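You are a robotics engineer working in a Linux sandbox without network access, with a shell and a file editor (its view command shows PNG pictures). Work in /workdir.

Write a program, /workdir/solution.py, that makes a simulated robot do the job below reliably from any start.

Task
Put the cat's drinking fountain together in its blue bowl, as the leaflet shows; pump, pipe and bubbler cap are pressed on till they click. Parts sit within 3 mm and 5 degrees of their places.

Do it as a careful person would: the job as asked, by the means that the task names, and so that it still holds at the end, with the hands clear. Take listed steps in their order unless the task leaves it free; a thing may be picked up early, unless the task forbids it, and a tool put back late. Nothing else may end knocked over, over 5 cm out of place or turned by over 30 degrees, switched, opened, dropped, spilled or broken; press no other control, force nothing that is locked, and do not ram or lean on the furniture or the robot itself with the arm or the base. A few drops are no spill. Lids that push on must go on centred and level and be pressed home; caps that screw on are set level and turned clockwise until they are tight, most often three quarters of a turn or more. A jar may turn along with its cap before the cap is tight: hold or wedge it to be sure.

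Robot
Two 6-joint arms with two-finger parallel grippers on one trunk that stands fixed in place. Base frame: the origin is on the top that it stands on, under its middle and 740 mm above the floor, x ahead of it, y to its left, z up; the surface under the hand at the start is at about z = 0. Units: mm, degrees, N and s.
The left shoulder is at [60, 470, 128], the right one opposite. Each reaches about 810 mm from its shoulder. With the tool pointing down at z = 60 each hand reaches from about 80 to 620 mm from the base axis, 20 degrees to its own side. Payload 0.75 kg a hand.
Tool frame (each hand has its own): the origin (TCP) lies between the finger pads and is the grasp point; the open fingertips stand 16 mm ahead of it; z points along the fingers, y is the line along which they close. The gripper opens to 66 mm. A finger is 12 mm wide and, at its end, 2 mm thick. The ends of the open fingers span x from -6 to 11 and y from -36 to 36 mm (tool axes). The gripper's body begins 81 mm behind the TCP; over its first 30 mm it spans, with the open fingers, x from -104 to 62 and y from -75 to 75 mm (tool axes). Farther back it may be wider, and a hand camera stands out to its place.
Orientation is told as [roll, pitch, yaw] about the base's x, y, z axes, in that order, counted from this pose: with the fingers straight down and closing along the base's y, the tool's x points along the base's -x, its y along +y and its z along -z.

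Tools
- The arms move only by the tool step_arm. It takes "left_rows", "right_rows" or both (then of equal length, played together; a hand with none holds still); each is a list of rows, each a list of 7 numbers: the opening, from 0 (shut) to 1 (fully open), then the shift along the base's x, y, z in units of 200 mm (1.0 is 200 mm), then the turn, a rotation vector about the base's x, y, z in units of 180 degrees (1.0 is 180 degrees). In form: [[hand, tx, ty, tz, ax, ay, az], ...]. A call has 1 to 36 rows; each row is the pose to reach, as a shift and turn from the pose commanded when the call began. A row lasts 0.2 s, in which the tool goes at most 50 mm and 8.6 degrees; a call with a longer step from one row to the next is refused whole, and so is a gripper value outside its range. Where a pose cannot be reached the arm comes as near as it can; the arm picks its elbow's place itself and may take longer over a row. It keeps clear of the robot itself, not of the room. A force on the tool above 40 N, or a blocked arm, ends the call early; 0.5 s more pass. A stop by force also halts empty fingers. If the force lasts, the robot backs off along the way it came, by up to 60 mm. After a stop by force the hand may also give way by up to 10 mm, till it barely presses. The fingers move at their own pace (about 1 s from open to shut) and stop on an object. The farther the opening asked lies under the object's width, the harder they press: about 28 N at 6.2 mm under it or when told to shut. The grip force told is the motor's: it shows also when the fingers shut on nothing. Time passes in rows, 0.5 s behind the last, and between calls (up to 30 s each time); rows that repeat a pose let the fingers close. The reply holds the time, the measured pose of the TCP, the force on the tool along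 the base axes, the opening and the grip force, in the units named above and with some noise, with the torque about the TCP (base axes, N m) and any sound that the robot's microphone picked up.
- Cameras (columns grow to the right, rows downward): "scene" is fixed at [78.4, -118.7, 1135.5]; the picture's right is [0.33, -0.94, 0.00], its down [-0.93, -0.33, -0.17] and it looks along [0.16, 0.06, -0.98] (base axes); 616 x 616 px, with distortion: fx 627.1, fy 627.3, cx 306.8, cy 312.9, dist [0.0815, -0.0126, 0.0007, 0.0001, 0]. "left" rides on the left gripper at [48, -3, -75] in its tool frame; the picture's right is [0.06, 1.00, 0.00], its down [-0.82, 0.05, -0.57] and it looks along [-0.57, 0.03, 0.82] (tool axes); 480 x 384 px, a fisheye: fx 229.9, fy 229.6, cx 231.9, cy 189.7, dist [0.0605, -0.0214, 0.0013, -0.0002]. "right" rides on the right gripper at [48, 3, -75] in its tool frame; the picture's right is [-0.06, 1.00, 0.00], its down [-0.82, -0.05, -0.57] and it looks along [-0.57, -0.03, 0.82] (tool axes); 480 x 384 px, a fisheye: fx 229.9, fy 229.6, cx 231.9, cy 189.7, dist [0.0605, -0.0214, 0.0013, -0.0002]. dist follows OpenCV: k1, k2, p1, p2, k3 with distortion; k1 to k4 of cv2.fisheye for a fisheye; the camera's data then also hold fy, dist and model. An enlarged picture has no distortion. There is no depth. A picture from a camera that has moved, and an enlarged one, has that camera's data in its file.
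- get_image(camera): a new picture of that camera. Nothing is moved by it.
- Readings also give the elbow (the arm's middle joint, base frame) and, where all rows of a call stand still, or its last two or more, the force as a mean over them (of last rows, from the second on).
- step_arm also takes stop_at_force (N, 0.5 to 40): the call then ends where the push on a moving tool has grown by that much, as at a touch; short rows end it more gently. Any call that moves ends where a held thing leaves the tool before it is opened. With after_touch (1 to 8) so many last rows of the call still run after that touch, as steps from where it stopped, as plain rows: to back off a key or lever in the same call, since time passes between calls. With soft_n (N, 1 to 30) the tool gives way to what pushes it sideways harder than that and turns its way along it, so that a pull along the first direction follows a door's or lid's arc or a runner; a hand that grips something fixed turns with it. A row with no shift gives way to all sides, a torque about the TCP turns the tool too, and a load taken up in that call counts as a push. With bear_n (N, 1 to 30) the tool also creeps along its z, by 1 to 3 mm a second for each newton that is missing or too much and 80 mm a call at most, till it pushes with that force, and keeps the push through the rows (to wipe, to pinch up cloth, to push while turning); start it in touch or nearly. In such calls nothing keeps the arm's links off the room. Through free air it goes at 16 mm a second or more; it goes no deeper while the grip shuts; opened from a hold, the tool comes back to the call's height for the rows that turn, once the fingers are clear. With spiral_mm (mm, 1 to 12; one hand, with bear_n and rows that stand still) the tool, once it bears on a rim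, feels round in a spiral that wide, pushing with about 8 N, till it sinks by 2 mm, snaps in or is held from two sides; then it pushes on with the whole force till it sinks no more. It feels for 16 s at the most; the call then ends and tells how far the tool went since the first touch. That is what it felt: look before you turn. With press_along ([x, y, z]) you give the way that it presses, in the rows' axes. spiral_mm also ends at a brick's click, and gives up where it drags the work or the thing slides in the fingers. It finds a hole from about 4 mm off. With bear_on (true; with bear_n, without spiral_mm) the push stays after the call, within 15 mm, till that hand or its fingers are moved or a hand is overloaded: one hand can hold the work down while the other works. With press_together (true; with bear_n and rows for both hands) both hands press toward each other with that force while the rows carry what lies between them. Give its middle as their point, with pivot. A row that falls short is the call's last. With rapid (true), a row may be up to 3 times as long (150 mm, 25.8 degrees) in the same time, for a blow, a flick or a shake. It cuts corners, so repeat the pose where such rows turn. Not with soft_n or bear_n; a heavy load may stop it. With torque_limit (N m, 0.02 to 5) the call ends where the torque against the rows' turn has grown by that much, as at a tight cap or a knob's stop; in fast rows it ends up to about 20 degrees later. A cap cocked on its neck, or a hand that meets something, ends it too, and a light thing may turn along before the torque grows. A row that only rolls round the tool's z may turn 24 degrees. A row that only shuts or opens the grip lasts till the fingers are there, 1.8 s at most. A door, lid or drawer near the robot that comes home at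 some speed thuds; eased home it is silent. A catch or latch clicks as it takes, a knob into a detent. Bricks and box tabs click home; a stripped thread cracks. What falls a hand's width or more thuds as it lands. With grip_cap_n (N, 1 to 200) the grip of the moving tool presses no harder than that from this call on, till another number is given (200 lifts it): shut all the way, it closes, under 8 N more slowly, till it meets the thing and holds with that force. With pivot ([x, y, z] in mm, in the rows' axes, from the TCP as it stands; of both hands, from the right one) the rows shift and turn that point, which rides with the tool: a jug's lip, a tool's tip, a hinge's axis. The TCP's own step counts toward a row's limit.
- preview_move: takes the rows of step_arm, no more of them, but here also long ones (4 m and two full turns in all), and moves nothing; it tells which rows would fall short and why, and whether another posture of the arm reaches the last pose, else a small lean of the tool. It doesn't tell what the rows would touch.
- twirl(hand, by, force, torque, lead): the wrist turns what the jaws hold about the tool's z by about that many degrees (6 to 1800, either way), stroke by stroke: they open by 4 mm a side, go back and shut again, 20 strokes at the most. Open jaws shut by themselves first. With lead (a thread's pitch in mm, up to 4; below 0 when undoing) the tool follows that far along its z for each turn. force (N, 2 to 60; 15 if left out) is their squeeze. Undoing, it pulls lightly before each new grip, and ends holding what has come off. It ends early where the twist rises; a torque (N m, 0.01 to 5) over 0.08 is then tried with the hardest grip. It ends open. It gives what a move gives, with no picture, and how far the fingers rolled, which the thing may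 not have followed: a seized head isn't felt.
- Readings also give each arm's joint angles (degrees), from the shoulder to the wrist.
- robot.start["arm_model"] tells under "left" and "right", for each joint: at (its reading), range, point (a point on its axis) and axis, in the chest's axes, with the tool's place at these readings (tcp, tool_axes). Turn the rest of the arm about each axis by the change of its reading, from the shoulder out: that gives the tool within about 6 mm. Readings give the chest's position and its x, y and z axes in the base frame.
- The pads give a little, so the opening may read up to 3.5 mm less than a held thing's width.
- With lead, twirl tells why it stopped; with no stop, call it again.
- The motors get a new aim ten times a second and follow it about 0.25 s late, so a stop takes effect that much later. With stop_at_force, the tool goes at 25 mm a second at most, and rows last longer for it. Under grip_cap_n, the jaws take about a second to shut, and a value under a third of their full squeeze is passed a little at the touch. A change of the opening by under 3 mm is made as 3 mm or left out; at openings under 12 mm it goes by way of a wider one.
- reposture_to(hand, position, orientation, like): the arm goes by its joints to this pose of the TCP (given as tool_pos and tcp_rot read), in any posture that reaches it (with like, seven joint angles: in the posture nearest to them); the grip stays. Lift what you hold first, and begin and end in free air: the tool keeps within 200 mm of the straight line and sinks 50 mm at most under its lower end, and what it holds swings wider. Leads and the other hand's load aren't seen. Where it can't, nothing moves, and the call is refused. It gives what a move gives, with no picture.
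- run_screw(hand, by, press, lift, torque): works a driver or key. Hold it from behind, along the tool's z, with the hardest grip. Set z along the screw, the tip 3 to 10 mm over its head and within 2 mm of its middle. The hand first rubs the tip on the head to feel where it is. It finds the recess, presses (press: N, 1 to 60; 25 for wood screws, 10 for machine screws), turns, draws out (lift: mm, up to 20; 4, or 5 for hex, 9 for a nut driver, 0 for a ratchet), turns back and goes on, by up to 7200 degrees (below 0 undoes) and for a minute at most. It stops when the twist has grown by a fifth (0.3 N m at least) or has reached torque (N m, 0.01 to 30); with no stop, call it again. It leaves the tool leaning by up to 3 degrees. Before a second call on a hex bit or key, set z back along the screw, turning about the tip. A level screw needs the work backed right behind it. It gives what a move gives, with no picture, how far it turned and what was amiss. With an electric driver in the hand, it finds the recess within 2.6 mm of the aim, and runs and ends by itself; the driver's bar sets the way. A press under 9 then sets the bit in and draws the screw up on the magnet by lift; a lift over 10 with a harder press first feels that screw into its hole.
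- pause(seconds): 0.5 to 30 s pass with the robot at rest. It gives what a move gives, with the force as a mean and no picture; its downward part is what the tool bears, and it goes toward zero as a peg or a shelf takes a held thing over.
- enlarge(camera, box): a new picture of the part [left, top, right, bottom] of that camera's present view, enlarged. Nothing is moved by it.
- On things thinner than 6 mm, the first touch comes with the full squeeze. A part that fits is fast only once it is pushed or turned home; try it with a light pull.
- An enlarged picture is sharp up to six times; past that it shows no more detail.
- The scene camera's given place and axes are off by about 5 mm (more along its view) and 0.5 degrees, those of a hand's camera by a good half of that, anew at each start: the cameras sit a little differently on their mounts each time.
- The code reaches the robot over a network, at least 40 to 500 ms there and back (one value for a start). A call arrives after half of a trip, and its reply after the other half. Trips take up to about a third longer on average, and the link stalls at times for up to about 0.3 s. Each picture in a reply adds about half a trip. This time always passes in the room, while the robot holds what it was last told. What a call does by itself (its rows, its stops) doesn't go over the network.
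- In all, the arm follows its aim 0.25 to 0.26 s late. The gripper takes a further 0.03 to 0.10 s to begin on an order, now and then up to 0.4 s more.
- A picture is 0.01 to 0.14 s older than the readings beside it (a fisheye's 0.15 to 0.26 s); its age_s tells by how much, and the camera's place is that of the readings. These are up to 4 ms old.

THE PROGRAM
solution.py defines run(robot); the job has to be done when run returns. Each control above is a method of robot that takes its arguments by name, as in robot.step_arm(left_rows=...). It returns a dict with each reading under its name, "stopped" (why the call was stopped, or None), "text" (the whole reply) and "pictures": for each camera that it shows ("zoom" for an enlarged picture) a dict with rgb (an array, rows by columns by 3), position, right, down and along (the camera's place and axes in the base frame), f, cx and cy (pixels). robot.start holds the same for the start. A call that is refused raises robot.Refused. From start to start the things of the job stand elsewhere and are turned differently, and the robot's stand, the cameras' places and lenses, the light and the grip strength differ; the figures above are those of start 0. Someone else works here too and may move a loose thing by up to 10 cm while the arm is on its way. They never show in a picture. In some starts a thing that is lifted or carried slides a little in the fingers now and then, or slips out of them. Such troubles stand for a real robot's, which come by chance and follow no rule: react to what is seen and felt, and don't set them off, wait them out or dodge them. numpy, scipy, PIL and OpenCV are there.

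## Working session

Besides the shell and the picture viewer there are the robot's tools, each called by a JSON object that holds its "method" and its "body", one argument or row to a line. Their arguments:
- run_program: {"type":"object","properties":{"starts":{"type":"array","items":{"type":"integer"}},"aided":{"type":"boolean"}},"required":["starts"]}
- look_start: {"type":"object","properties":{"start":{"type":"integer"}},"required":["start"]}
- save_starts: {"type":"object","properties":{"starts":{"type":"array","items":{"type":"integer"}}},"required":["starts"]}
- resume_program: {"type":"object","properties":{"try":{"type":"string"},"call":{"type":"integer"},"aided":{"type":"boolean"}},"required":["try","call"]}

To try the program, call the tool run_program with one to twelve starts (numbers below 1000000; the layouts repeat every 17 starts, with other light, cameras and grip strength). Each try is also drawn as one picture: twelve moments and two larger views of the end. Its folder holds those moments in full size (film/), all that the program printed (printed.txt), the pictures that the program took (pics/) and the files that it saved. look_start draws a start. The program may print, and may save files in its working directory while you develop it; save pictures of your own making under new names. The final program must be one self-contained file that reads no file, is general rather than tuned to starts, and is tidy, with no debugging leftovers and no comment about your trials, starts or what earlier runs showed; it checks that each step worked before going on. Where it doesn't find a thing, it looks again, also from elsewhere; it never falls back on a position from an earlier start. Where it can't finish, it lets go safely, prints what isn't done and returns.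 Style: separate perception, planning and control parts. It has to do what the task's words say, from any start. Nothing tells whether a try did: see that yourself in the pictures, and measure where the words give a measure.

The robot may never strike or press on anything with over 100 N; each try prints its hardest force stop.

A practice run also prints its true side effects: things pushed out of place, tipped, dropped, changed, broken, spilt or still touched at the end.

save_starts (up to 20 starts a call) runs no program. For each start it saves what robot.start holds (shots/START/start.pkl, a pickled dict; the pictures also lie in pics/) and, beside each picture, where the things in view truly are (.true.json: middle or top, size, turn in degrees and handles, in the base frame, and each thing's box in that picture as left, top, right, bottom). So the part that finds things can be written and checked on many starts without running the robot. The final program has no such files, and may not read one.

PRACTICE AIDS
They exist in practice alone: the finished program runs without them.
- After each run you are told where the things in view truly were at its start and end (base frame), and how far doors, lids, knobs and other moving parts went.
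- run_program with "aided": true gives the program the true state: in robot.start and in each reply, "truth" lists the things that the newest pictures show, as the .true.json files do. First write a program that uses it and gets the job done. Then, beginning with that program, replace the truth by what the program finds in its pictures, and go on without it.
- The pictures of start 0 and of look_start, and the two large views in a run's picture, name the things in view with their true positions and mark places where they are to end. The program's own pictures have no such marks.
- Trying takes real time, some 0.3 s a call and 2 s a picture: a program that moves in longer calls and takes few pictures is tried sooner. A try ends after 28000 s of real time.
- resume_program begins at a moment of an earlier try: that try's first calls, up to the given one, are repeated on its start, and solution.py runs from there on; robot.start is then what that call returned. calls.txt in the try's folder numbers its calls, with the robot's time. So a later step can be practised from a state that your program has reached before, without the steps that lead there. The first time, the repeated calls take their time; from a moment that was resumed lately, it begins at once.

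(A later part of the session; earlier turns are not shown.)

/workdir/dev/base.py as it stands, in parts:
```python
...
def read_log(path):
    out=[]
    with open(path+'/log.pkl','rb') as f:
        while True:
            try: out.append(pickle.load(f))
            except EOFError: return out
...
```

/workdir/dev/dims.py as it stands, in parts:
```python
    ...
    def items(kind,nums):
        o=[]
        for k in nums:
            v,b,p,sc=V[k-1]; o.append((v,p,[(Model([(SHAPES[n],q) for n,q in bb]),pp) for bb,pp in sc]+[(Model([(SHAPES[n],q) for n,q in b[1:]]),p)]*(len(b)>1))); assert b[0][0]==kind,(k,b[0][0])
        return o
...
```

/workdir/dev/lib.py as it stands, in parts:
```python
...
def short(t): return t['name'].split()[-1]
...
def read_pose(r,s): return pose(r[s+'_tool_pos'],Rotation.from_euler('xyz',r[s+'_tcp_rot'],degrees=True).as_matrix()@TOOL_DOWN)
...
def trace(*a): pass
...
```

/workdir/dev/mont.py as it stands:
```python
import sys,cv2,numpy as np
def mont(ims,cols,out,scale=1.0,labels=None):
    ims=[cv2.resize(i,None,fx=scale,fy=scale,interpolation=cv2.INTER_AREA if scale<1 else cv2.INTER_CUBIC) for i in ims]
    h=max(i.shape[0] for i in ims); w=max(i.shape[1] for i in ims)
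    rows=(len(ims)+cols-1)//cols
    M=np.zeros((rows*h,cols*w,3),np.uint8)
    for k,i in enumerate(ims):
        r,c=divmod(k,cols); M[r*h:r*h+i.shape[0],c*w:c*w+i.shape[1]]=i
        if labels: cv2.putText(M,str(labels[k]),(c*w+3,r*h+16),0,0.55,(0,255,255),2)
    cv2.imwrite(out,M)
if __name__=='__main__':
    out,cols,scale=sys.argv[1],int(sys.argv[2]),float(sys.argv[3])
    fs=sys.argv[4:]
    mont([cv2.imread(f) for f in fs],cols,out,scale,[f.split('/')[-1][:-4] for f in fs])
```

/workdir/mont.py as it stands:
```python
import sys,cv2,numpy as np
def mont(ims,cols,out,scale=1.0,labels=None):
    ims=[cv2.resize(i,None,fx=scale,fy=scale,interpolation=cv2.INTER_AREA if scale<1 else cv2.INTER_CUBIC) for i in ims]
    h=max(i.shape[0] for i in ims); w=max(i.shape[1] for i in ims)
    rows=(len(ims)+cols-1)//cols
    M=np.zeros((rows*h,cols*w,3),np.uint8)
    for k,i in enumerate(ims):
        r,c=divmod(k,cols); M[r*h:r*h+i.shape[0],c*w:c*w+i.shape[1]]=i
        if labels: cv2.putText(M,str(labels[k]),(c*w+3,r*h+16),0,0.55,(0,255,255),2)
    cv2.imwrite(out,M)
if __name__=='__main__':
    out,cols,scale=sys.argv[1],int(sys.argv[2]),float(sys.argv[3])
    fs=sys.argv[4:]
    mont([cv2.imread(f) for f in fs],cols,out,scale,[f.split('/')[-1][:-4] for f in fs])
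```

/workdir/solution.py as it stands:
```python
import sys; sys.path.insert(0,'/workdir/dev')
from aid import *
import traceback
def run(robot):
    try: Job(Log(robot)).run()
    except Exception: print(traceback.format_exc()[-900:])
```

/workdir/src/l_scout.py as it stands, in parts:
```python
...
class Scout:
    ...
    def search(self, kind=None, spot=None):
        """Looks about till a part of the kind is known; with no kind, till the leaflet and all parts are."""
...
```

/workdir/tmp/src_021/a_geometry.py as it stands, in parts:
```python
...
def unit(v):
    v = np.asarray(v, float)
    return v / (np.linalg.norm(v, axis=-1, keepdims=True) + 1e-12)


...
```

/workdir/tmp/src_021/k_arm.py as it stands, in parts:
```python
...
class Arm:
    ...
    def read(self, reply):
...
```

```bash
cd /workdir && f() { grep -v -e squeeze -e '^ *locate' | cut -c1-165; }; grep -B9 "could not be reached" runs/026_start3002/trace.txt | f; echo; grep -B8 -A6 "held up" runs/026_start3007/trace.txt | f; echo; awk '/===== pipe/{n++} n>=2 {print} /===== tray/{exit}' runs/026_start3004/trace.txt | grep -v travel | tail -42 | f
```

```text
   truth [('bowl', [255.0, -20.0, 40.0], 0, [0.0, 80.0]), ('pod', [278.0, -61.0, 62.0], 0, [53.0, 70.0]), ('pod', [280.0, 18.0, 62.0], 0, [53.0, 70.0]), ('pod', [111
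===== pod left 6 1.9 349.2
travel right 2 [-0.8  0.1 -0.1 -0.1  0.2 -0.3]
travel left 3 [-0.9 -0.3  0.8  0.3 -0.3 -0.6]
travel left 3 [ 0.7  0.3  0.5  0.5  0.  -0.1]
   #122 fit pod 0.84 556 [ 0.6 -0.4  0.8 -0.2 -0.2 -0. ] [113.6 -57.4   0.7]
at 14 [-0.1  0.  -2.6  0.   0.4 -0.2]
   #123 fit pod 0.79 566 [-0.1 -1.6  3.2 -0.5 -0.2 -0.1] [113.5 -59.    3.2]
at 0 [-0.7  2.8 -4.4 -0.6 -1.  -0.4]
MISHAP ('the pod could not be reached', array([114.68, -59.  ,   0.2 ]))

   #135 load pod 0.83 0.83 1 170 [-0.1  0.3 -0.1  0.2 -0.1 -0. ] 38.2
   #136 fit bowl 0.62 890 [-0.2 -0.2 -0.5 -0.1 -0.  -0. ] [347.2  23.4  -0.5]
aligned [ 0.4 -0.3  0.9 -0.6  0.3 -3.7]
   truth [('bowl', [347.0, 24.0, 40.0], 0, [0.0, 80.0]), ('pod', [392.0, 11.0, 70.0], 1, [61.0, 79.0]), ('pod', [337.0, 69.0, 62.0], 0, [53.0, 70.0]), ('pod', [314.0
entered [-0.3  0.1 -0.5 -0.9  0.1 -4.1] [-3.0, 3.3, 3.5] 38.2
home [-0.4  0.  -0.5 -1.   0.1 -4.1] [-2.7, 3.2, 6.3] 38.2
travel left 4 [-0.3 -0.8  0.1  0.4  0.4  0.1]
travel left 4 [  2.2  -0.3 -22.3   0.7   0.5   0.1]
MISHAP ('the arm was held up on its way', None)
travel left 2 [-1.   3.  12.6 -1.2 -0.6  0.1]
   #137 fit bowl 0.64 1423 [ 0.9 -0.7  0.  -0.2 -0.1 -0.2] [348.2  22.8  -0. ]
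   #138 inspect 0.88 0 [ 46.9   0.2  53.1   0.1  -0.1 -45. ]

===== pipe left -75 3.3 206.6
   #85 fit pipe 0.73 375 [0.2 0.9 0.6 0.2 0.2 0.2] [312.7 152.3  12.8]
at 14 [-0.   0.6 -1.8 -0.1 -0.2  0.2]
   #86 fit pipe 0.75 410 [-0.3  0.5  0.7  0.1  0.1  0. ] [312.7 152.3  13. ]
at 0 [-0.1 -0.6  0.7 -1.4 -0.9 -0.5]
gap 16.5 33.2
   #87    #88 load pipe 0.77 0.77 3 168 [ -5.1   6.5 -39.9  17.8  16.4   0.2] 15.5
   #89 load pipe 0.67 0.67 1 201 [-0.2 -0.1  0.2 -0.1  0.2 -0. ] 15.4
   #90 fit bowl 0.63 468 [-1.8 -0.2 -0.5  0.   0.1 -0. ] [307.5  28.1  -0.5]
   #91 load pipe 0.66 0.67 1 173 [ 0.1 -0.1  0.  -0.  -0.   0. ] 15.4
   #92 fit bowl 0.65 426 [-0.   0.2 -0.7  0.   0.  -0. ] [308.3  28.2  -0.7]
aligned [-0.1 -0.   0.5 -0.1 -1.2  2.5]
   truth [('bowl', [305.0, 30.0, 40.0], 0, [0.0, 80.0]), ('pipe', [306.0, 29.0, 104.0], 1, [58.0, 149.0])]
entered [-0.6  1.  -0.9  0.6 -0.7  3.8] [0.5, -0.7, 1.3] 15.5
pushed 7 {} [3.2, -1.8, 7.4] [-0.08, -0.01, -0.02] [-0.3  0.1 -1.9  0.3 -1.1  3.7]
   !! left stopped in row 3 (left hand): the held thing left the tool; the commanded pose is now the measured one None 0.0
MISHAP ('the pipe left the fingers', array([324.34,  45.49, 101.12]))
   #93 fit bowl 0.62 1088 [ 0.5  0.1 -0.2  0.3  0.3 -0. ] [308.9  28.3  -0.2]
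   #94 inspect 0.84 0 [  -0.     0.6   44.5    0.1   -0.6 -135. ]
   truth [('bowl', [305.0, 30.0, 40.0], 0, [0.0, 80.0]), ('pipe', [305.0, 30.0, 88.0], 0, [43.0, 133.0])]
===== pipe left 6 0.2 258.4
   #95 fit pipe 0.79 495 [ 0.3  0.3 -0.3  0.1  0.   0. ] [309.5  28.7  44.2]
at 14 [ 0.5  0.6  1.4  0.4  0.3 -0.1]
   #96 fit pipe 0.79 509 [ 0.  -0.3  0.2 -0.   0.   0. ] [309.4  28.3  44.6]
at 0 [-0.9  0.1  0.4 -0.4  0.2 -0.5]
gap 16.7 33.0
pushed 7 {} [0.5, -2.3, 9.1] [-0.06, -0.01, 0.05] [-0.4 -0.6 -2.2  0.5  0.1  0. ]
pushed 14 {} [-1.2, 1.1, 15.8] [-0.17, 0.01, 0.02] [ 0.2 -1.3 -1.7  0.7  0.1 -0. ]
   !! left None snap 16.7
pushed 19 {'snap': 1} [2.9, -5.9, 19.9] [0.09, 0.16, 0.09] [ 0.8 -0.6 -1.   1.   0.1 -0. ]
   #97 fit bowl 0.62 1093 [ 0.3  0.3  0.  -0.1 -0.1  0. ] [309.3  28.2  -0. ]
   #98 inspect 0.81 0 [  -0.4    0.6   43.6    0.    -0.4 -135. ]
   truth [('bowl', [305.0, 30.0, 40.0], 0, [0.0, 80.0]), ('pipe', [305.0, 30.0, 87.0], 0, [42.0, 132.0])]
===== tray left 6 0.2 286.6
```

```bash
cd /workdir && f() { grep -v -e squeeze -e '^ *locate' -e travel -e 'fit bowl' | sed -E "s/truth \[\('bowl', ([^]]*\]), 0, \[0.0, 80.0\]\)/truth \1/" | cut -c1-135; }; awk '/===== ring/{p=1} /===== cup/{exit} p' runs/026_start3005/trace.txt | f; echo; awk '/===== ring/{p=1} /===== cup/{exit} p' runs/026_start3004/trace.txt | f | head -30
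```

```text
===== ring left 18 1.6 488.2
   #137 fit ring 0.60 658 [-0.4  0.2  0.2 -0.3 -0.1  0. ] [352.4 147.4   0.2]
at 14 [ 0.3 -1.8 -1.  -0.3 -0.5  0.3]
   #138 fit ring 0.59 747 [-0.1  0.   0.3 -0.2 -0.2  0. ] [352.5 147.4   0.3]
at 0 [-0.   0.3 -0.7 -0.5 -0.9  0.4]
pinch 30.6 29.2 3.1
gap 29.2 3.1
   #139 load ring 0.52 0.47 1 637 [ 1.6 -1.1 -0.3 -0.2 -0.1  0.8] 29.2
   #140 load ring 0.78 0.76 1 223 [ 0.3 -0.4 -0.6 -0.7 -0.3  0.1] 29.2
   #142 load ring 0.78 0.77 1 197 [ 0.2  0.1 -0.3  0.3 -0.1  0.1] 29.2
aligned [ 0.1 -0.3  1.5 -0.6  0.1 -0. ]
   truth [361.0, -11.0, 40.0], ('ring', [360.0, -9.0, 141.0], 1, [136.0, 146.0])]
   #144 load ring 0.45 0.36 1 652 [  0.1  -1.7   2.9 -25.  -10.8  -1.5] 30.4
entered [ 0.1  1.4 -5.2 23.5 10.2  1.4] [-0.8, 1.0, 2.1] 30.4
   #145 load ring 0.60 0.55 1 231 [-0.2 -0.  -0.5 -2.5 -2.2  0.3] 30.4
aligned [ 1.9 -3.6  8.9 11.6  7.7  1.3]
   truth [361.0, -11.0, 40.0], ('ring', [360.0, -8.0, 141.0], 21, [128.0, 153.0])]
   #147 load ring 0.44 0.32 1 648 [ 0.7 -0.8  0.3 -4.2 -2.  -0.9] 30.4
entered [-0.6  1.8 -4.9 16.9 10.2  1.6] [-1.9, 2.3, 3.7] 30.4
   #148 load ring 0.65 0.52 1 210 [ 0.   0.  -0.3  0.7 -0.1  0.2] 30.4
aligned [ 3.1 -4.4 16.1 14.2  8.9  3. ]
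   truth [361.0, -11.0, 40.0], ('ring', [359.0, -8.0, 135.0], 21, [122.0, 147.0])]
   #150 load ring 0.32 0.31 1 711 [ 0.7 -1.6  1.5  2.6  1.9  1.2] 30.4
entered [ -1.6   4.7 -10.8  14.4   8.8   2.5] [-0.4, -1.2, 6.6] 30.4
set down [-0.4 -0.3 -1.  -0.5  1.4 -0.5]
   #151 fit ring 0.65 673 [-2.1 -1.   0.2  0.2 -0.2 -0. ] [350.8 146.6   0.2]
MISHAP ('the ring did not find its way in', None)
===== ring left 18 1.6 571.7
   #152 fit ring 0.60 647 [ 0.  -0.2  0.8 -0.3 -0.1  0. ] [351.2 146.5   0.9]
at 14 [ 0.4  0.1  0.5 -0.1  0.   0.4]
   #153 fit ring 0.56 746 [-0.1  0.3  0.  -0.3  0.   0. ] [351.2 146.6   0.1]
at 0 [ 0.5 -1.   0.7 -1.  -0.7 -0.1]
pinch 30.6 28.9 2.4
gap 28.9 2.4
   #154 load ring 0.55 0.49 1 620 [ 0.7 -0.7 -0.6 -0.   0.1  2.1] 28.9
   #155 load ring 0.76 0.74 1 217 [ 0.2 -0.2 -0.4 -0.2 -0.3 -0. ] 28.9
   #157 load ring 0.80 0.79 1 188 [ 0.2 -0.6  0.1 -0.6 -0.5  0. ] 28.9
aligned [-0.2  0.4 -0.3 -0.5 -0.1  0.1]
   truth [361.0, -11.0, 40.0], ('ring', [360.0, -10.0, 142.0], 2, [136.0, 148.0])]
   #159 load ring 0.39 0.34 1 641 [  0.1  -0.5   1.  -15.5  -6.4   0.1] 29.6
entered [-0.   0.3 -5.4 13.9  5.8  0.5] [-3.6, 4.3, 2.4] 29.6
   #160 load ring 0.68 0.59 1 222 [ 0.1 -0.1  0.5 -0.6 -1.   0. ] 30.4
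aligned [ -1.8   2.5 -12.    4.7   3.7  -1.8]
   truth [361.0, -11.0, 40.0], ('ring', [362.0, -12.0, 147.0], 26, [135.0, 160.0])]
   #162 load ring 0.41 0.29 1 690 [ 0.1  0.1  1.  -8.9 -7.1  1.5] 30.0
entered [-0.4  1.2 -7.2 11.4  9.4 -3.9] [0.6, -1.1, 10.6] 30.0
   #163 load ring 0.68 0.57 1 189 [ 1.  -1.7 -0.2 -0.8 -0.3 -0.1] 30.0
aligned [  1.3  -0.9  17.   10.8   7.7 -11.1]
   truth [361.0, -11.0, 40.0], ('ring', [360.0, -10.0, 130.0], 17, [119.0, 140.0])]
   #165 load ring 0.44 0.37 1 642 [-0.6  0.7  0.4 -1.   0.4  1.5] 30.0
entered [  0.6   0.6  -4.8  12.9   8.1 -13.3] [2.8, -3.5, 0.4] 30.0
set down [ 0.5  0.  -0.6  0.1  0.1 -1.2]
   #166 fit ring 0.64 669 [-0.2  0.4  0.4  0.2 -0.2  0. ] [350.5 147.    0.4]
MISHAP ('the ring did not find its way in', None)
===== ring left 18 1.6 651.8
   #167 fit ring 0.60 646 [ 0.2 -0.5  0.3 -0.3 -0.   0. ] [350.8 146.5   0.3]
at 14 [ 0.1 -1.1  0.6 -0.1 -0.1  0.1]
   #168 fit ring 0.58 744 [ 0.3  0.3  0.1 -0.3 -0.   0. ] [351.  146.8   0.2]
at 0 [ 1.1 -0.4 -0.  -0.6 -0.9  0.1]
pinch 30.6 28.9 2.2
gap 28.9 2.2
   #169 load ring 0.53 0.50 1 631 [ 1.  -1.1 -0.9 -0.2  0.1  0.1] 28.9
   #170 load ring 0.79 0.77 1 220 [ 0.  -0.3 -0.5 -0.3 -0.  -0.2] 28.9
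   #172 load ring 0.76 0.78 1 195 [ 0.  -0.   0.   0.  -0.2 -0. ] 28.9
aligned [ 0.   0.6 -1.4 -0.7 -0.1  0.7]
   truth [361.0, -11.0, 40.0], ('ring', [360.0, -10.0, 143.0], 1, [138.0, 149.0])]
   #174 load ring 0.57 0.47 1 543 [-0.9  1.2  2.4  1.7  2.7 -1.4] 29.6
entered [ 0.3 -0.3 -2.5 -2.3 -2.7  2.1] [3.4, -5.8, 2.3] 29.6
tamped [-0.2  0.4 -1.3  0.8 -0.5  2.8] 22.6 [2.6, -3.1, 2.7]
tamped [-0.2  0.1 -0.6 -1.  -1.3  3.7] 22.6 [-1.2, 0.2, 1.6]
   #176 inspect 0.72 0 [-0.1  0.  95.2  0.  -0.2 45. ]
   truth [361.0, -11.0, 40.0], ('ring', [361.0, -11.0, 100.0], 0, [95.0, 105.0])]

===== ring left 6 0.6 541.1
   #148 fit ring 0.54 650 [-0.1  0.2  0.9 -0.2 -0.5  0. ] [490.1 257.7   1. ]
at 14 [-0.6 -0.4 -0.4 -0.2  0.  -0.2]
   #149 fit ring 0.52 751 [-0.3 -0.2  1.  -0.2 -0.2  0. ] [489.9 257.4   1.1]
at 0 [-0.2 -0.4 -0.4 -0.4 -0.9 -0.3]
pinch 30.6 29.7 3.0
gap 29.7 3.0
   #150 load ring 0.55 0.51 1 678 [ 0.7  0.2 -1.   0.  -0.1 -0.7] 29.5
   #151 load ring 0.70 0.70 1 246 [ 0.3 -0.7 -1.2 -1.2 -0.6 -0.2] 29.5
   #153 load ring 0.70 0.69 1 221 [ 0.   0.2  0.3  0.2  0.2 -0.1] 29.5
aligned [-0.5  0.3 -0.1  0.3  0.3  0.7]
   truth [305.0, 30.0, 40.0], ('ring', [304.0, 31.0, 143.0], 1, [138.0, 148.0])]
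   #155 load ring 0.60 0.53 1 680 [ 0.3 -0.3  1.3 -8.8 -6.   1. ] 29.5
entered [-0.7  0.8 -5.6  8.4  5.4 -2.9] [-1.1, 3.1, 2.2] 29.5
   !! left stopped in row 2 (left hand): the held thing left the tool; the commanded pose is now the measured one None 30.8
MISHAP ('the ring left the fingers', array([309.19,  27.03, 148.91]))
   #157 inspect 0.73 0 [  -0.4    0.2   95.1    0.4   -0.  -105. ]
   truth [305.0, 30.0, 40.0], ('ring', [305.0, 30.0, 100.0], 0, [95.0, 105.0])]
```

```bash
cd /workdir/dev && cat > t29.py <<'E'
# bias of the alignment along the hand's heading, from the truth lines
from lib import *
import glob,re,ast,collections
S=collections.defaultdict(list)
for d in sorted(sum((glob.glob('../runs/%s_*'%r) for r in sys.argv[1].split(',')),[])):
    if not glob.glob(d+'/trace.txt'): continue
    L=open(d+'/trace.txt').read().split('\n'); R=[r for m,k,r in read_log(d) if r.get('truth')]
    for i,l in enumerate(L):
        if l.startswith('====='): kind,side,lean=l.split()[1:4]; first=True; ld=None
        if ' load ' in l and ld is None: ld=np.array(re.search(r'\[(.*)\]',l)[1].split(),float)
        if l.startswith('aligned') and first and L[i+1].startswith('   truth'):
            first=False; left=np.array(re.search(r'\[(.*)\]',l)[1].split(),float); T=ast.literal_eval(L[i+1][9:])
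            b=[t for t in T if t[0]=='bowl']; p=[t for t in T if t[0]==kind]
            if kind=='pod' or not b or not p: continue
            b,p=b[0],p[0]
            r=next((r for r in R if any(short(t)==kind and t['centre']==p[1] for t in r['truth'])),None)
            X=read_pose(r,side)[:3,0]; h=unit([-X[0],-X[1],0]); n=np.cross(UP,h)
            st=[s for s in STEPS if s.kind==kind][0]
            e=np.array(p[1])-b[1]+left[:3]; e[2]=p[1][2]-(st.height+st.rise+4+SHAPES[kind].height/2)+left[2]
            ent=next(x for x in L[i:] if x.startswith('entered') or x.startswith('MISHAP') or x.startswith('====='))
            en=np.array(re.search(r'\[(.*?)\]',ent)[1].split(),float) if ent.startswith('entered') else np.full(6,np.nan)
            S[kind].append((int(lean),e@h,e@n,e[2],left[:3]@h,en[2],np.linalg.norm(en[3:5]),d[8:]))
for k,v in S.items():
    A=np.array([x[:7] for x in v]); print(k,len(v),'along %.2f+-%.2f across %.2f+-%.2f z %.2f+-%.2f'%(A[:,1].mean(),A[:,1].std(),A[:,2].mean(),A[:,2].std(),A[:,3].mean(),A[:,3].std()))
    if k=='ring':
        for l in np.unique(A[:,0]):
            B=A[A[:,0]==l]; print('   lean',l,len(B),B[:,1:4].mean(0),'entered z',B[:,5].round(0),'tilt',B[:,6].round(0))
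        print(np.c_[A[:,1]-A[:,4],A[:,2],A[:,5],A[:,6]][np.argsort(A[:,1]-A[:,4])].T.round(1))
E
python t29.py 016,018,021,022,026
```

```text
pump 41 along 0.58+-0.71 across 0.31+-0.57 z -0.43+-0.47
sleeve 41 along -0.40+-0.57 across -0.00+-0.41 z 0.84+-0.42
pipe 40 along -0.08+-0.71 across 0.03+-0.72 z -0.63+-0.54
tray 40 along -0.15+-0.51 across 0.11+-0.47 z -0.09+-0.40
dish 40 along 0.51+-0.83 across -0.52+-0.74 z -0.47+-0.43
ring 42 along -1.06+-0.80 across 0.19+-0.64 z 1.50+-0.89
   lean -6.0 3 [-1.51  0.38  3.4 ] entered z [-6. -4. -6.] tilt [6. 4. 5.]
   lean 0.0 6 [-0.4   0.44  1.5 ] entered z [-4. -3. -3. -6. -6. -5.] tilt [ 8.  9. 11. 12.  1.  6.]
   lean 6.0 17 [-1.04  0.01  1.32] entered z [-5. -6. -3. -1. -6. -6. -7. -0. -2. -3. -4. -6. -3. -8. -1. -6. -6.] tilt [ 7.  8.  8.  4.  9.  7.  2.  8.  9. 11.  5.  4.  6.  5.  8. 10.  0.]
   lean 12.0 7 [-1.05  0.17  1.54] entered z [-3. -1. -1. -6. -4. -0. -4.] tilt [11.  5.  3.  1.  7.  6.  1.]
   lean 18.0 8 [-1.41  0.36  1.29] entered z [-4. -4. -0. -6. -6. -5. -5. -2.] tilt [11.  8.  3. 12. 11. 26. 15.  4.]
   lean 24.0 1 [-1.2   0.14  0.1 ] entered z [-6.] tilt [11.]
[[-3.2 -2.9 -2.7 -2.6 -2.2 -2.2 -2.2 -2.2 -2.2 -2.2 -1.9 -1.8 -1.7 -1.7 -1.7 -1.4 -1.4 -1.4 -1.4 -1.4 -1.4 -1.4 -1.4 -0.9 -0.9 -0.9 -0.9 -0.5 -0.5 -0.3 -0.3  0.   0.   0.   0.   0.   0.   0.   0.5
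   0.5  0.7  0.9]
 [ 0.1 -1.2  0.7  1.6  0.7  0.2 -0.1 -0.2  0.1  0.3 -0.7  1.2  1.   1.4  1.3  0.1  0.  -0.6 -0.  -0.3 -0.6  0.3 -0.2  0.6 -0.3  0.4  0.6  0.2 -1.2  1.1  0.9 -0.3 -0.1 -0.1  0.3  0.   0.1 -0.1  0.8
   0.2  0.4 -0.5]
 [-5.9 -5.2 -6.1 -4.1 -5.7 -2.5 -0.3 -1.4 -5.2 -4.  -5.9 -5.9 -5.6 -6.1 -3.7 -6.3 -2.5 -5.6 -3.2 -5.4 -5.6 -0.8 -0.5 -5.8 -6.  -0.4 -0.7 -4.5 -6.4 -3.1 -1.1 -3.3 -4.1 -4.8 -3.6 -7.6 -2.6 -6.6 -2.8
  -3.  -3.9 -5.7]
 [ 5.6  7.1  5.1  7.   7.5  8.7  5.9  3.9 25.6  0.8  0.4  8.5 10.8  0.9 10.9 10.6  3.5  3.7 11.2 15.1 10.   4.5  3.  11.9  9.2  8.2  2.8  4.8  0.6  9.5  7.8 11.4  7.9  5.6  8.5  4.6  6.2  2.1 10.6
   7.9  3.7 11.7]]
cup 40 along 0.41+-0.77 across -0.03+-0.55 z -0.15+-0.34
cap 40 along 0.76+-0.88 across -0.11+-0.64 z -0.77+-0.35
```

```bash
cd /workdir; ls; wc -l src/*.py; cat dev/build.sh; ls runs | tail -20
```

```text
dev
mont.py
pics
runs
shots
solution.py
src
start0
tmp
   113 src/a_geometry.py
   123 src/b_shapes.py
   230 src/c_edges.py
   105 src/d_hand.py
   159 src/e_world.py
   155 src/f_find.py
   315 src/h_plan.py
   234 src/k_arm.py
   231 src/l_scout.py
   421 src/m_job.py
  2086 total
#!/bin/bash
cd /workdir
cat src/[a-z]_*.py | grep -v '# dev$' | sed 's/  # final$//' > solution.py
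python -m pyflakes solution.py 2>/dev/null; python -c "import ast;ast.parse(open('solution.py').read())"; wc solution.py; awk 'length>120' solution.py | wc -l
023_start1606
023_start44
023_start53
024_start36
024_start44
024_start53
025_start55
025_start62
026_start3000
026_start3001
026_start3002
026_start3003
026_start3004
026_start3005
026_start3006
026_start3007
026_start3008
026_start3009
026_start3010
026_start3011
```

```bash
cd /workdir; cat src/m_job.py
```

```text
# ======================================================================================
# The job: one part after the other, each taken, put in, and checked.
# ======================================================================================

class Step:
    """A part's height in the bowl, how far it slides in to get there, and how far of that it must be pressed."""

    def __init__(self, kind, height, rise, pressed=0):
        self.kind, self.height, self.rise, self.pressed, self.clicks = kind, height, rise, pressed, pressed > 0

    def whereabouts(self, seat):
        """Groups of poses, each with its deviations, of a part let go over its seat: on its way, cocked, or fallen."""
        radius = min(SHAPES[self.kind].radius, 30)
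        yield [(shifted(seat, UP), [0.6, 0.6, 2.5, 1, 1, 3]),
               (shifted(seat, UP * self.rise / 2), [0.8, 0.8, self.rise / 3, 2, 2, 3]),
               (shifted(seat, UP * self.rise), [4, 4, 4, 9, 9, 3])]
        yield [(shifted(seat, UP * max(0, self.rise - 0.7 * radius * np.sin(np.radians(tilt))))
                @ pose(rotation=rot_vec(axis)), [3, 3, 3, 6, 6, 3])
               for tilt, count in ((14, 6), (28, 10)) for axis in circle(tilt, 0, count)]
        floor = max(height for height in FLOORS if height <= self.height)
        yield [(pose(spot), [9, 9, 3, 5, 5, 3]) for spot in circle(46, floor, 12)]


FLOORS = (8, 53, 78)  # the heights of the bowl's, the tray's and the dish's floor
STEPS = (Step("pump", 8, 6, 2), Step("sleeve", 14, 28), Step("pipe", 42, 14, 2), Step("tray", 50, 82),
         Step("pod", 53, 6), Step("pod", 53, 6), Step("pod", 53, 6), Step("dish", 75, 57), Step("ring", 95, 37),
         Step("cup", 105, 27), Step("cap", 122, 10, 6.5))
ATTEMPTS = 8


class GiveUp(Exception):
    """The job cannot be finished."""


class Job:
    """Carries out the steps, and starts a step afresh from what is seen whenever it goes wrong."""

    def __init__(self, robot):
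        self.robot, chest = robot, np.array(robot.start["chest position"])
        self.world = World({side: Linkage(robot.start["arm_model"][side], chest) for side in SIDES})
        self.sounds = Counter()
        self.arms = {side: Arm(robot, side, self.world, self.sounds) for side in SIDES}
        self.scout = Scout(self.world, self.arms, ["bowl"] + [step.kind for step in STEPS])
        self.fountain = self.scout.fountain
        self.pockets = list(POCKET_PLACES)
        self.steps = list(STEPS)
        self.taken = None  # the part last taken up, as it stood
        self.delivery = None  # the arm and the seat, while a part is in the fountain and not yet found home

    @property
    def clicks(self):
        """How many joints have been heard to take since the last part was found clicked home."""
        return self.sounds["snap"] + self.sounds["click"]

    @property
    def clicked(self):
        """Whether those are more than have been heard to come apart."""
        return self.clicks > self.sounds["pop"]

    def seats(self, step):
        """The poses in the fountain where the step's part may go."""
        return [pose(place + UP * step.height) for place in (self.pockets if step.kind == "pod" else [0])]

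    def find(self, kind, spot):
        """Tells whether a loose thing of a kind is known, after a search if none is."""
        if not self.scout.known(kind):
            self.scout.search(kind, spot)
        return bool(self.scout.known(kind))

    def lose(self, thing, reason):
        self.world.remove(thing)
        raise Mishap(f"the {thing.kind} {reason}", thing.pose[:3, 3])

    # ---- Taking a part up and setting it down ----

    def fetch(self, step):
        """Takes up a part for the step, so that it can be put in. Returns the arm."""
        targets = [self.fountain.pose @ seat for seat in self.seats(step)]
        for _ in range(3):
            grasp, direct = plan_fetch(self.world, self.scout.known(step.kind), targets, step.rise)
            if grasp is None:
                break
            arm = self.lift(self.take(grasp), step)
            if direct:
                return arm
            self.set_down(arm, [grasp.target])
        raise GiveUp(f"the {step.kind} cannot be taken up as it lies")

    def take(self, grasp):
        """Closes the fingers on a part. Returns the arm."""
        arm, thing, hold = self.arms[grasp.side], grasp.thing, HOLDS[grasp.thing.kind]
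        trace("=====", thing.kind, grasp.side, round(np.degrees(np.arctan2(grasp.grip[0, 2], -grasp.grip[2, 2]))), "%.1f" % grasp.cost, max(a.reply["time_s"] for a in self.arms.values()))  # dev
        grip = inverse(thing.pose) @ grasp.source @ grasp.grip
        self.scout.other(arm).park()
        hover = shifted(thing.pose @ grip, UP * HOVER)
        roomy = Space(self.world, arm.side, thing).room(arm.link.solve(hover), Hull(FULL_OPENING)) > 8
        arm.opening = FULL_OPENING if roomy else hold.opening
        arm.travel(hover)
        for height, enough, tolerance, moves in ((14, FOUND, ROUGH, 2), (0, GLIMPSED, PINCH, 5)):
            if not self.scout.observe_again(arm.look(thing.corners), thing, enough):
                self.lose(thing, "is not where it was")
            arm.opening = hold.opening
            left = arm.steer(PINCH_POINT, shifted(thing.pose @ grip @ PINCH_POINT, UP * height), tolerance, moves)
            trace("at", height, left)  # dev
            if np.abs(left[:3]).max() > 4 + height / 4:
                self.world.blocked[arm.side].append(arm.q)
                self.lose(thing, "could not be reached")
        if hold.soft:
            arm.pinch(hold)
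        else:
            arm.grip(0)
        trace("gap", arm.gap, arm.reply[arm.side + "_gripper_force"])  # dev
        if not 0.8 * hold.width < arm.gap < hold.width + 3:
            self.lose(thing, "is not between the fingers")
        self.world.remove(thing)
        place = inverse(arm.tool) @ thing.pose
        place[1, 3] -= apply(place, UP * hold.height)[1]
        arm.load, self.taken = Thing(thing.kind, place), thing
        return arm

    def lift(self, arm, step):
        """Lifts the held part clear of the table, or off the fountain, and checks that it came along."""
        foot = apply(arm.tool, arm.load.pose[:3, 3])
        over_bowl = np.linalg.norm(foot[:2] - self.fountain.pose[:2, 3]) < SHAPES["bowl"].radius
        arm.rise(max(HOVER, over_bowl * (step.height + step.rise + 20 - foot[2])))
        self.check_hold(arm)
        return arm

    def check_hold(self, arm, view=None):
        """Measures the held part in the fingers; sets it down for a new grip if it can't be made out."""
        if not self.scout.check_load(arm, view or arm.look(apply(arm.tool, arm.load.corners))):
            self.set_down(arm)
            raise Mishap("the part could not be made out in the fingers")

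    def choose_pose(self, arm, places, rise):
        """Of the places, the one that suits the held part best, turned about its axis to suit the arm."""
        space, grip, heights = Space(self.world, arm.side), inverse(arm.load.pose), (0, rise / 2, rise + 25)
        for caution in CAUTIONS[:3]:
            hull = Hull(HOLDS[arm.load.kind].release, caution=caution)
            place = best_pose(space, places, grip, hull, heights, spacing=15 if caution == 1 else 5)[1]
            if place is not None:
                return place
        return None

    def set_down(self, arm, places=()):
        """Leaves the held part on the table, at one of the places or else on any free patch."""
        load, self.delivery = arm.load, None
        patches = resting_places(self.world, self.taken, standing=not is_lying(arm.tool @ load.pose))
        options = (self.choose_pose(arm, [place], 20) for place in chain(places, patches))
        place = next((place for place in options if place is not None), None)
        if place is None:
            raise Mishap(f"there is no room to set the {load.kind} down")
        arm.travel(shifted(place, UP * 35) @ inverse(load.pose))
        arm.steer(load.pose, shifted(place, UP * 7), ROUGH, moves=2)
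        left = arm.steer(load.pose, place, PINCH * [3, 3, 1, 1, 1, 2], moves=3)
        trace("set down", left)  # dev
        load.pose = shifted(place, -left[:3] * [1, 1, 0])
        self.world.add_resting(load)
        arm.release()
        arm.rise(HOVER)
        if not self.scout.observe_again(arm.look(load.corners), load):
            self.lose(load, "did not stay where it was put")

    # ---- Putting a part in ----

    def sight(self, arm):
        """Measures the held part against its seat; the other hand looks where the part hides the bowl."""
        load, fountain = arm.load, self.fountain
        points = np.vstack([fountain.corners, apply(arm.tool, load.corners)])
        wide = SHAPES[load.kind].radius > 60
        view = arm.look(apply(arm.tool, load.corners) if wide else points)
        axis = load.pose[:3, 2]
        self.check_hold(arm, view)
        if angle_between(axis, load.pose[:3, 2]) > 7:
            raise Mishap(f"the {load.kind} has turned in the fingers")
        if wide:
            view = self.scout.other(arm).look(points)
        if not self.scout.observe_again(view, fountain):
            self.lose(fountain, "is not where it was")
        if wide:
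            self.scout.watch_load(view, arm)

    def insert(self, arm, step):
        """Carries the held part over its seat, lines it up, puts it in and lets go."""
        target = self.choose_pose(arm, [self.fountain.pose @ seat for seat in self.seats(step)], step.rise)
        if target is None:
            self.set_down(arm)
            raise Mishap(f"the {step.kind} cannot be put in as it is held")
        seat, watcher = inverse(self.fountain.pose) @ target, self.scout.other(arm)
        if SHAPES[step.kind].radius > 60:
            watcher.travel(viewpoint(self.world, watcher.side, apply(self.fountain.pose, UP * 100), 370, 55))
        else:
            watcher.park()
        arm.travel(shifted(target, UP * (step.rise + 30)) @ inverse(arm.load.pose))
        self.delivery = arm, seat
        self.enter(arm, step)
        if step.clicks:
            self.press_home(arm)
        elif HOLDS[step.kind].soft:
            self.tamp(arm, step)
        else:
            if step.rise > 12:
                self.steer(arm.load.pose, 2, SLIDE)
            arm.bear(3, 1.6)
        if arm.load: trace("home", self.steer(arm.load.pose, 0, FINE, 0), arm.reply[arm.side + "_ft_force"], arm.gap)  # dev
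        arm.release()
        arm.rise(step.rise + 25)

    def steer(self, frame, height, tolerance, moves=1):
        """Brings a frame on the delivering tool to a height over the seat. Returns what is left of the way."""
        arm, seat = self.delivery
        return arm.steer(frame, shifted(self.fountain.pose @ seat, UP * height), tolerance, moves)

    def shortfall(self, height):
        """How far the held part is from a height over its seat: three shifts and three turns."""
        arm, seat = self.delivery
        return difference(arm.tool @ arm.load.pose, shifted(self.fountain.pose @ seat, UP * height))

    def enter(self, arm, step):
        """Lines the held part up over its seat and starts it on its way in."""
        load, soft = arm.load, HOLDS[step.kind].soft
        depth = step.rise - 10 if soft else max(step.rise - 8, step.pressed)

        self.sight(arm)
        for _ in range(3):
            self.steer(load.pose, step.rise + 9, FINE * [2, 2, 1.5, 1, 1, 1], 3)
            self.sight(arm)
            left = self.steer(load.pose, step.rise + 4, FINE, 7)  # dev
            trace("aligned", left)  # dev
            truth(arm, step.kind)  # dev
            self.steer(load.pose, step.rise + 4, FINE, 7)  # final
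            self.steer(load.pose, depth, FINE)
            if soft:
                self.check_hold(arm)
            elif self.shortfall(depth)[2] > 3.5:
                self.steer(load.pose, depth, FINE)
            short = self.shortfall(depth)
            trace("entered", -short, arm.reply[arm.side + "_ft_force"], arm.gap)  # dev
            if short[2] < 4.5 and np.linalg.norm(short[:2]) < 3.2 and np.linalg.norm(short[3:5]) < 13:
                return
        if not soft:
            arm.bear(8, 1.0, spiral_mm=4)
            if self.shortfall(depth)[2] < 4.5:
                return
        arm.rise(30)
        self.set_down(arm)
        raise Mishap(f"the {step.kind} did not find its way in")

    def press_home(self, arm):
        """Presses harder and harder till the held part clicks, then eases off."""
        for force in (7, 14, 19, 23, 27, 30):
            if not self.clicked and arm.reply[arm.side + "_ft_force"][2] < 30:
                arm.push(force)
                trace("pushed", force, dict(self.sounds), arm.reply[arm.side + "_ft_force"], arm.reply[arm.side + "_wrist_torque"], self.steer(arm.load.pose, 0, FINE, 0))  # dev
        arm.push(0)

    def tamp(self, arm, step):
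        """Lets a soft part go once it is on its way, and follows it down with the fingertips as far as it goes."""
        hold, frame = HOLDS[step.kind], arm.load.pose
        top = SHAPES[step.kind].height - hold.height
        arm.release()
        self.steer(frame, step.rise + top, FINE * [2, 2, 1.5, 1, 1, 1], 2)
        arm.grip(hold.tamp)
        for height in (step.rise - 17, 1):
            left = self.steer(frame, top + height, SLIDE)
            trace("tamped", left, arm.gap, arm.reply[arm.side + "_ft_force"])  # dev
            if left[2] < -6:
                break

    def take_in_fountain(self, step, place):
        """Takes hold of the step's part where it stands in the fountain. Returns the arm."""
        thing = Thing(step.kind, self.fountain.pose @ place)
        self.world.add(thing, [2, 2, 2, 4, 4, 1])
        try:
            seats = [self.fountain.pose @ seat for seat in self.seats(step)]
            grasps = (plan_grasp(self.world, thing, seats, step.rise, caution) for caution in CAUTIONS)
            grasp = next(filter(None, grasps), None)
            if grasp is None:
                raise GiveUp(f"the {step.kind} is not home and cannot be taken up again")
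            return self.take(grasp)
        finally:
            if thing in self.world.things:
                self.world.remove(thing)

    def press_again(self, step, place):
        """Takes hold of a part that stands on its joint, and presses it home with all that is under it."""
        arm = self.take_in_fountain(step, place)
        self.delivery = arm, self.delivery[1]
        self.press_home(arm)
        arm.release()
        arm.rise(step.rise + 25)

    def inspect(self, arm, step, seat):
        """Looks at a seat from the side, if need be from above. Returns the part's pose in the fountain, or None."""
        fountain, shape = self.fountain, SHAPES[step.kind]
        arm.opening = FULL_OPENING
        for slant in (26 if step.height < 60 else 42, 12):
            middle = apply(fountain.pose @ seat, UP * shape.height / 2)
            arm.travel(viewpoint(self.world, arm.side, middle, 170 + shape.radius, slant))
            view = arm.look(np.vstack([fountain.corners, middle + UP * (step.rise + shape.height)]))
            fountain.model.bodies.append((shape, seat))
            seen = self.scout.observe_again(view, fountain)
            fountain.model.bodies.pop()
            if not (seen or self.scout.observe_again(view, fountain)):
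                self.lose(fountain, "is not where it was")
            place = self.scout.locate(view, shape, step.whereabouts(seat))
            truth(arm, step.kind)  # dev
            if place is not None:
                return place
        return None

    def find_fallen(self, step):
        """Looks in the fountain for a part that is nowhere on the table."""
        arm = min(self.arms.values(), key=lambda arm: np.linalg.norm(arm.link.shoulder - self.fountain.pose[:3, 3]))
        seat = self.seats(step)[0]
        self.scout.other(arm).park()
        if self.inspect(arm, step, seat) is None:
            raise GiveUp(f"the {step.kind} is nowhere to be seen")
        self.delivery = arm, seat

    def confirm(self, step):
        """Checks the part that was last left on the fountain, and presses it or puts it in anew till it is home."""
        for attempt in range(4):
            arm, seat = self.delivery
            place = self.inspect(arm, step, seat)
            if place is None:
                self.delivery = None
                raise Mishap(f"the {step.kind} is not at its place", self.fountain.pose[:3, 3])
            seated = (angle_between(place[:3, 2], UP) < 4.5
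                      and np.linalg.norm(place[:3, 3] - seat[:3, 3]) < (5.0 if step.clicks else 2.8))
            if seated and (not step.clicks or self.clicked or self.clicks and attempt >= 2):
                return self.record(step, place)
            print(f"The {step.kind} is not home yet.")
            if seated and attempt != 2:
                self.press_again(step, place)
            else:
                self.insert(self.lift(self.take_in_fountain(step, place), step), step)
        raise Mishap(f"the {step.kind} does not go home")

    def record(self, step, place):
        """Counts a part that is home as a piece of the fountain from now on."""
        seat, self.delivery = self.delivery[1], None
        if step.clicks:
            self.sounds.clear()
        if step.kind == "tray":
            self.fountain.pose = spun(self.fountain.pose, bearing(place[:3, 0]))
            self.world.doubt(self.fountain, [0, 0, 0, 0, 0, 2])
        if step.kind == "pod":
            self.pockets = [pocket for pocket in self.pockets if np.linalg.norm(pocket[:2] - seat[:2, 3]) > 10]
        self.fountain.model.bodies.append((SHAPES[step.kind], pose(seat[:3, 3])))
        self.scout.needed[step.kind] -= 1

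    # ---- The whole job ----

    def fit(self, spot):
        """Does the next step, from wherever it has got to."""
        step = self.steps[0]
        if not self.find("bowl", spot):
            raise GiveUp("the bowl is nowhere to be seen")
        holder = next((arm for arm in self.arms.values() if arm.load), None)
        if not (holder or self.delivery or self.find(step.kind, spot)):
            self.find_fallen(step)
        if holder or not self.delivery:
            self.insert(holder or self.fetch(step), step)
        self.confirm(step)
        self.steps.pop(0)

    def survey(self, spot):
        self.stand_clear(spot)
        self.scout.search()

    def stand_clear(self, spot):
        """Leaves anything that is held on the table, and takes both hands away."""
        for arm in self.arms.values():
            if arm.load:
                self.set_down(arm)
            arm.park()

    def recover(self):
        """Gets the hands clear after a mishap."""
        for arm in self.arms.values():
            if not arm.load:
                arm.release()
            if arm.tool[2, 3] < 200:
                arm.rise(min(70, 205 - arm.tool[2, 3]))

    def persist(self, action):
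        """Repeats an action till it passes without a mishap, telling it where the last one happened."""
        what = spot = None
        for _ in range(ATTEMPTS):
            try:
                if what:
                    print(f"Looking again: {what}.")
                    self.recover()
                return action(spot)
            except Mishap as mishap:
                trace("MISHAP", mishap.args)  # dev
                what, spot = mishap.args
            except (self.robot.Refused, np.linalg.LinAlgError, cv2.error) as error:
                trace("MISHAP", repr(error))  # dev
                what, spot = f"a picture could not be used ({error})", None
        raise GiveUp(what)

    def run(self):
        try:
            self.persist(self.survey)
            while self.steps:
                self.persist(self.fit)
            print("The fountain is put together.")
        except GiveUp as reason:
            print(f"Stopping: {reason}. Not done: {', '.join(step.kind for step in self.steps)}.")
        try:
            self.persist(self.stand_clear)
        except GiveUp as reason:
            print(f"The hands could not be taken clear: {reason}.")


def run(robot):
    Job(robot).run()
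```

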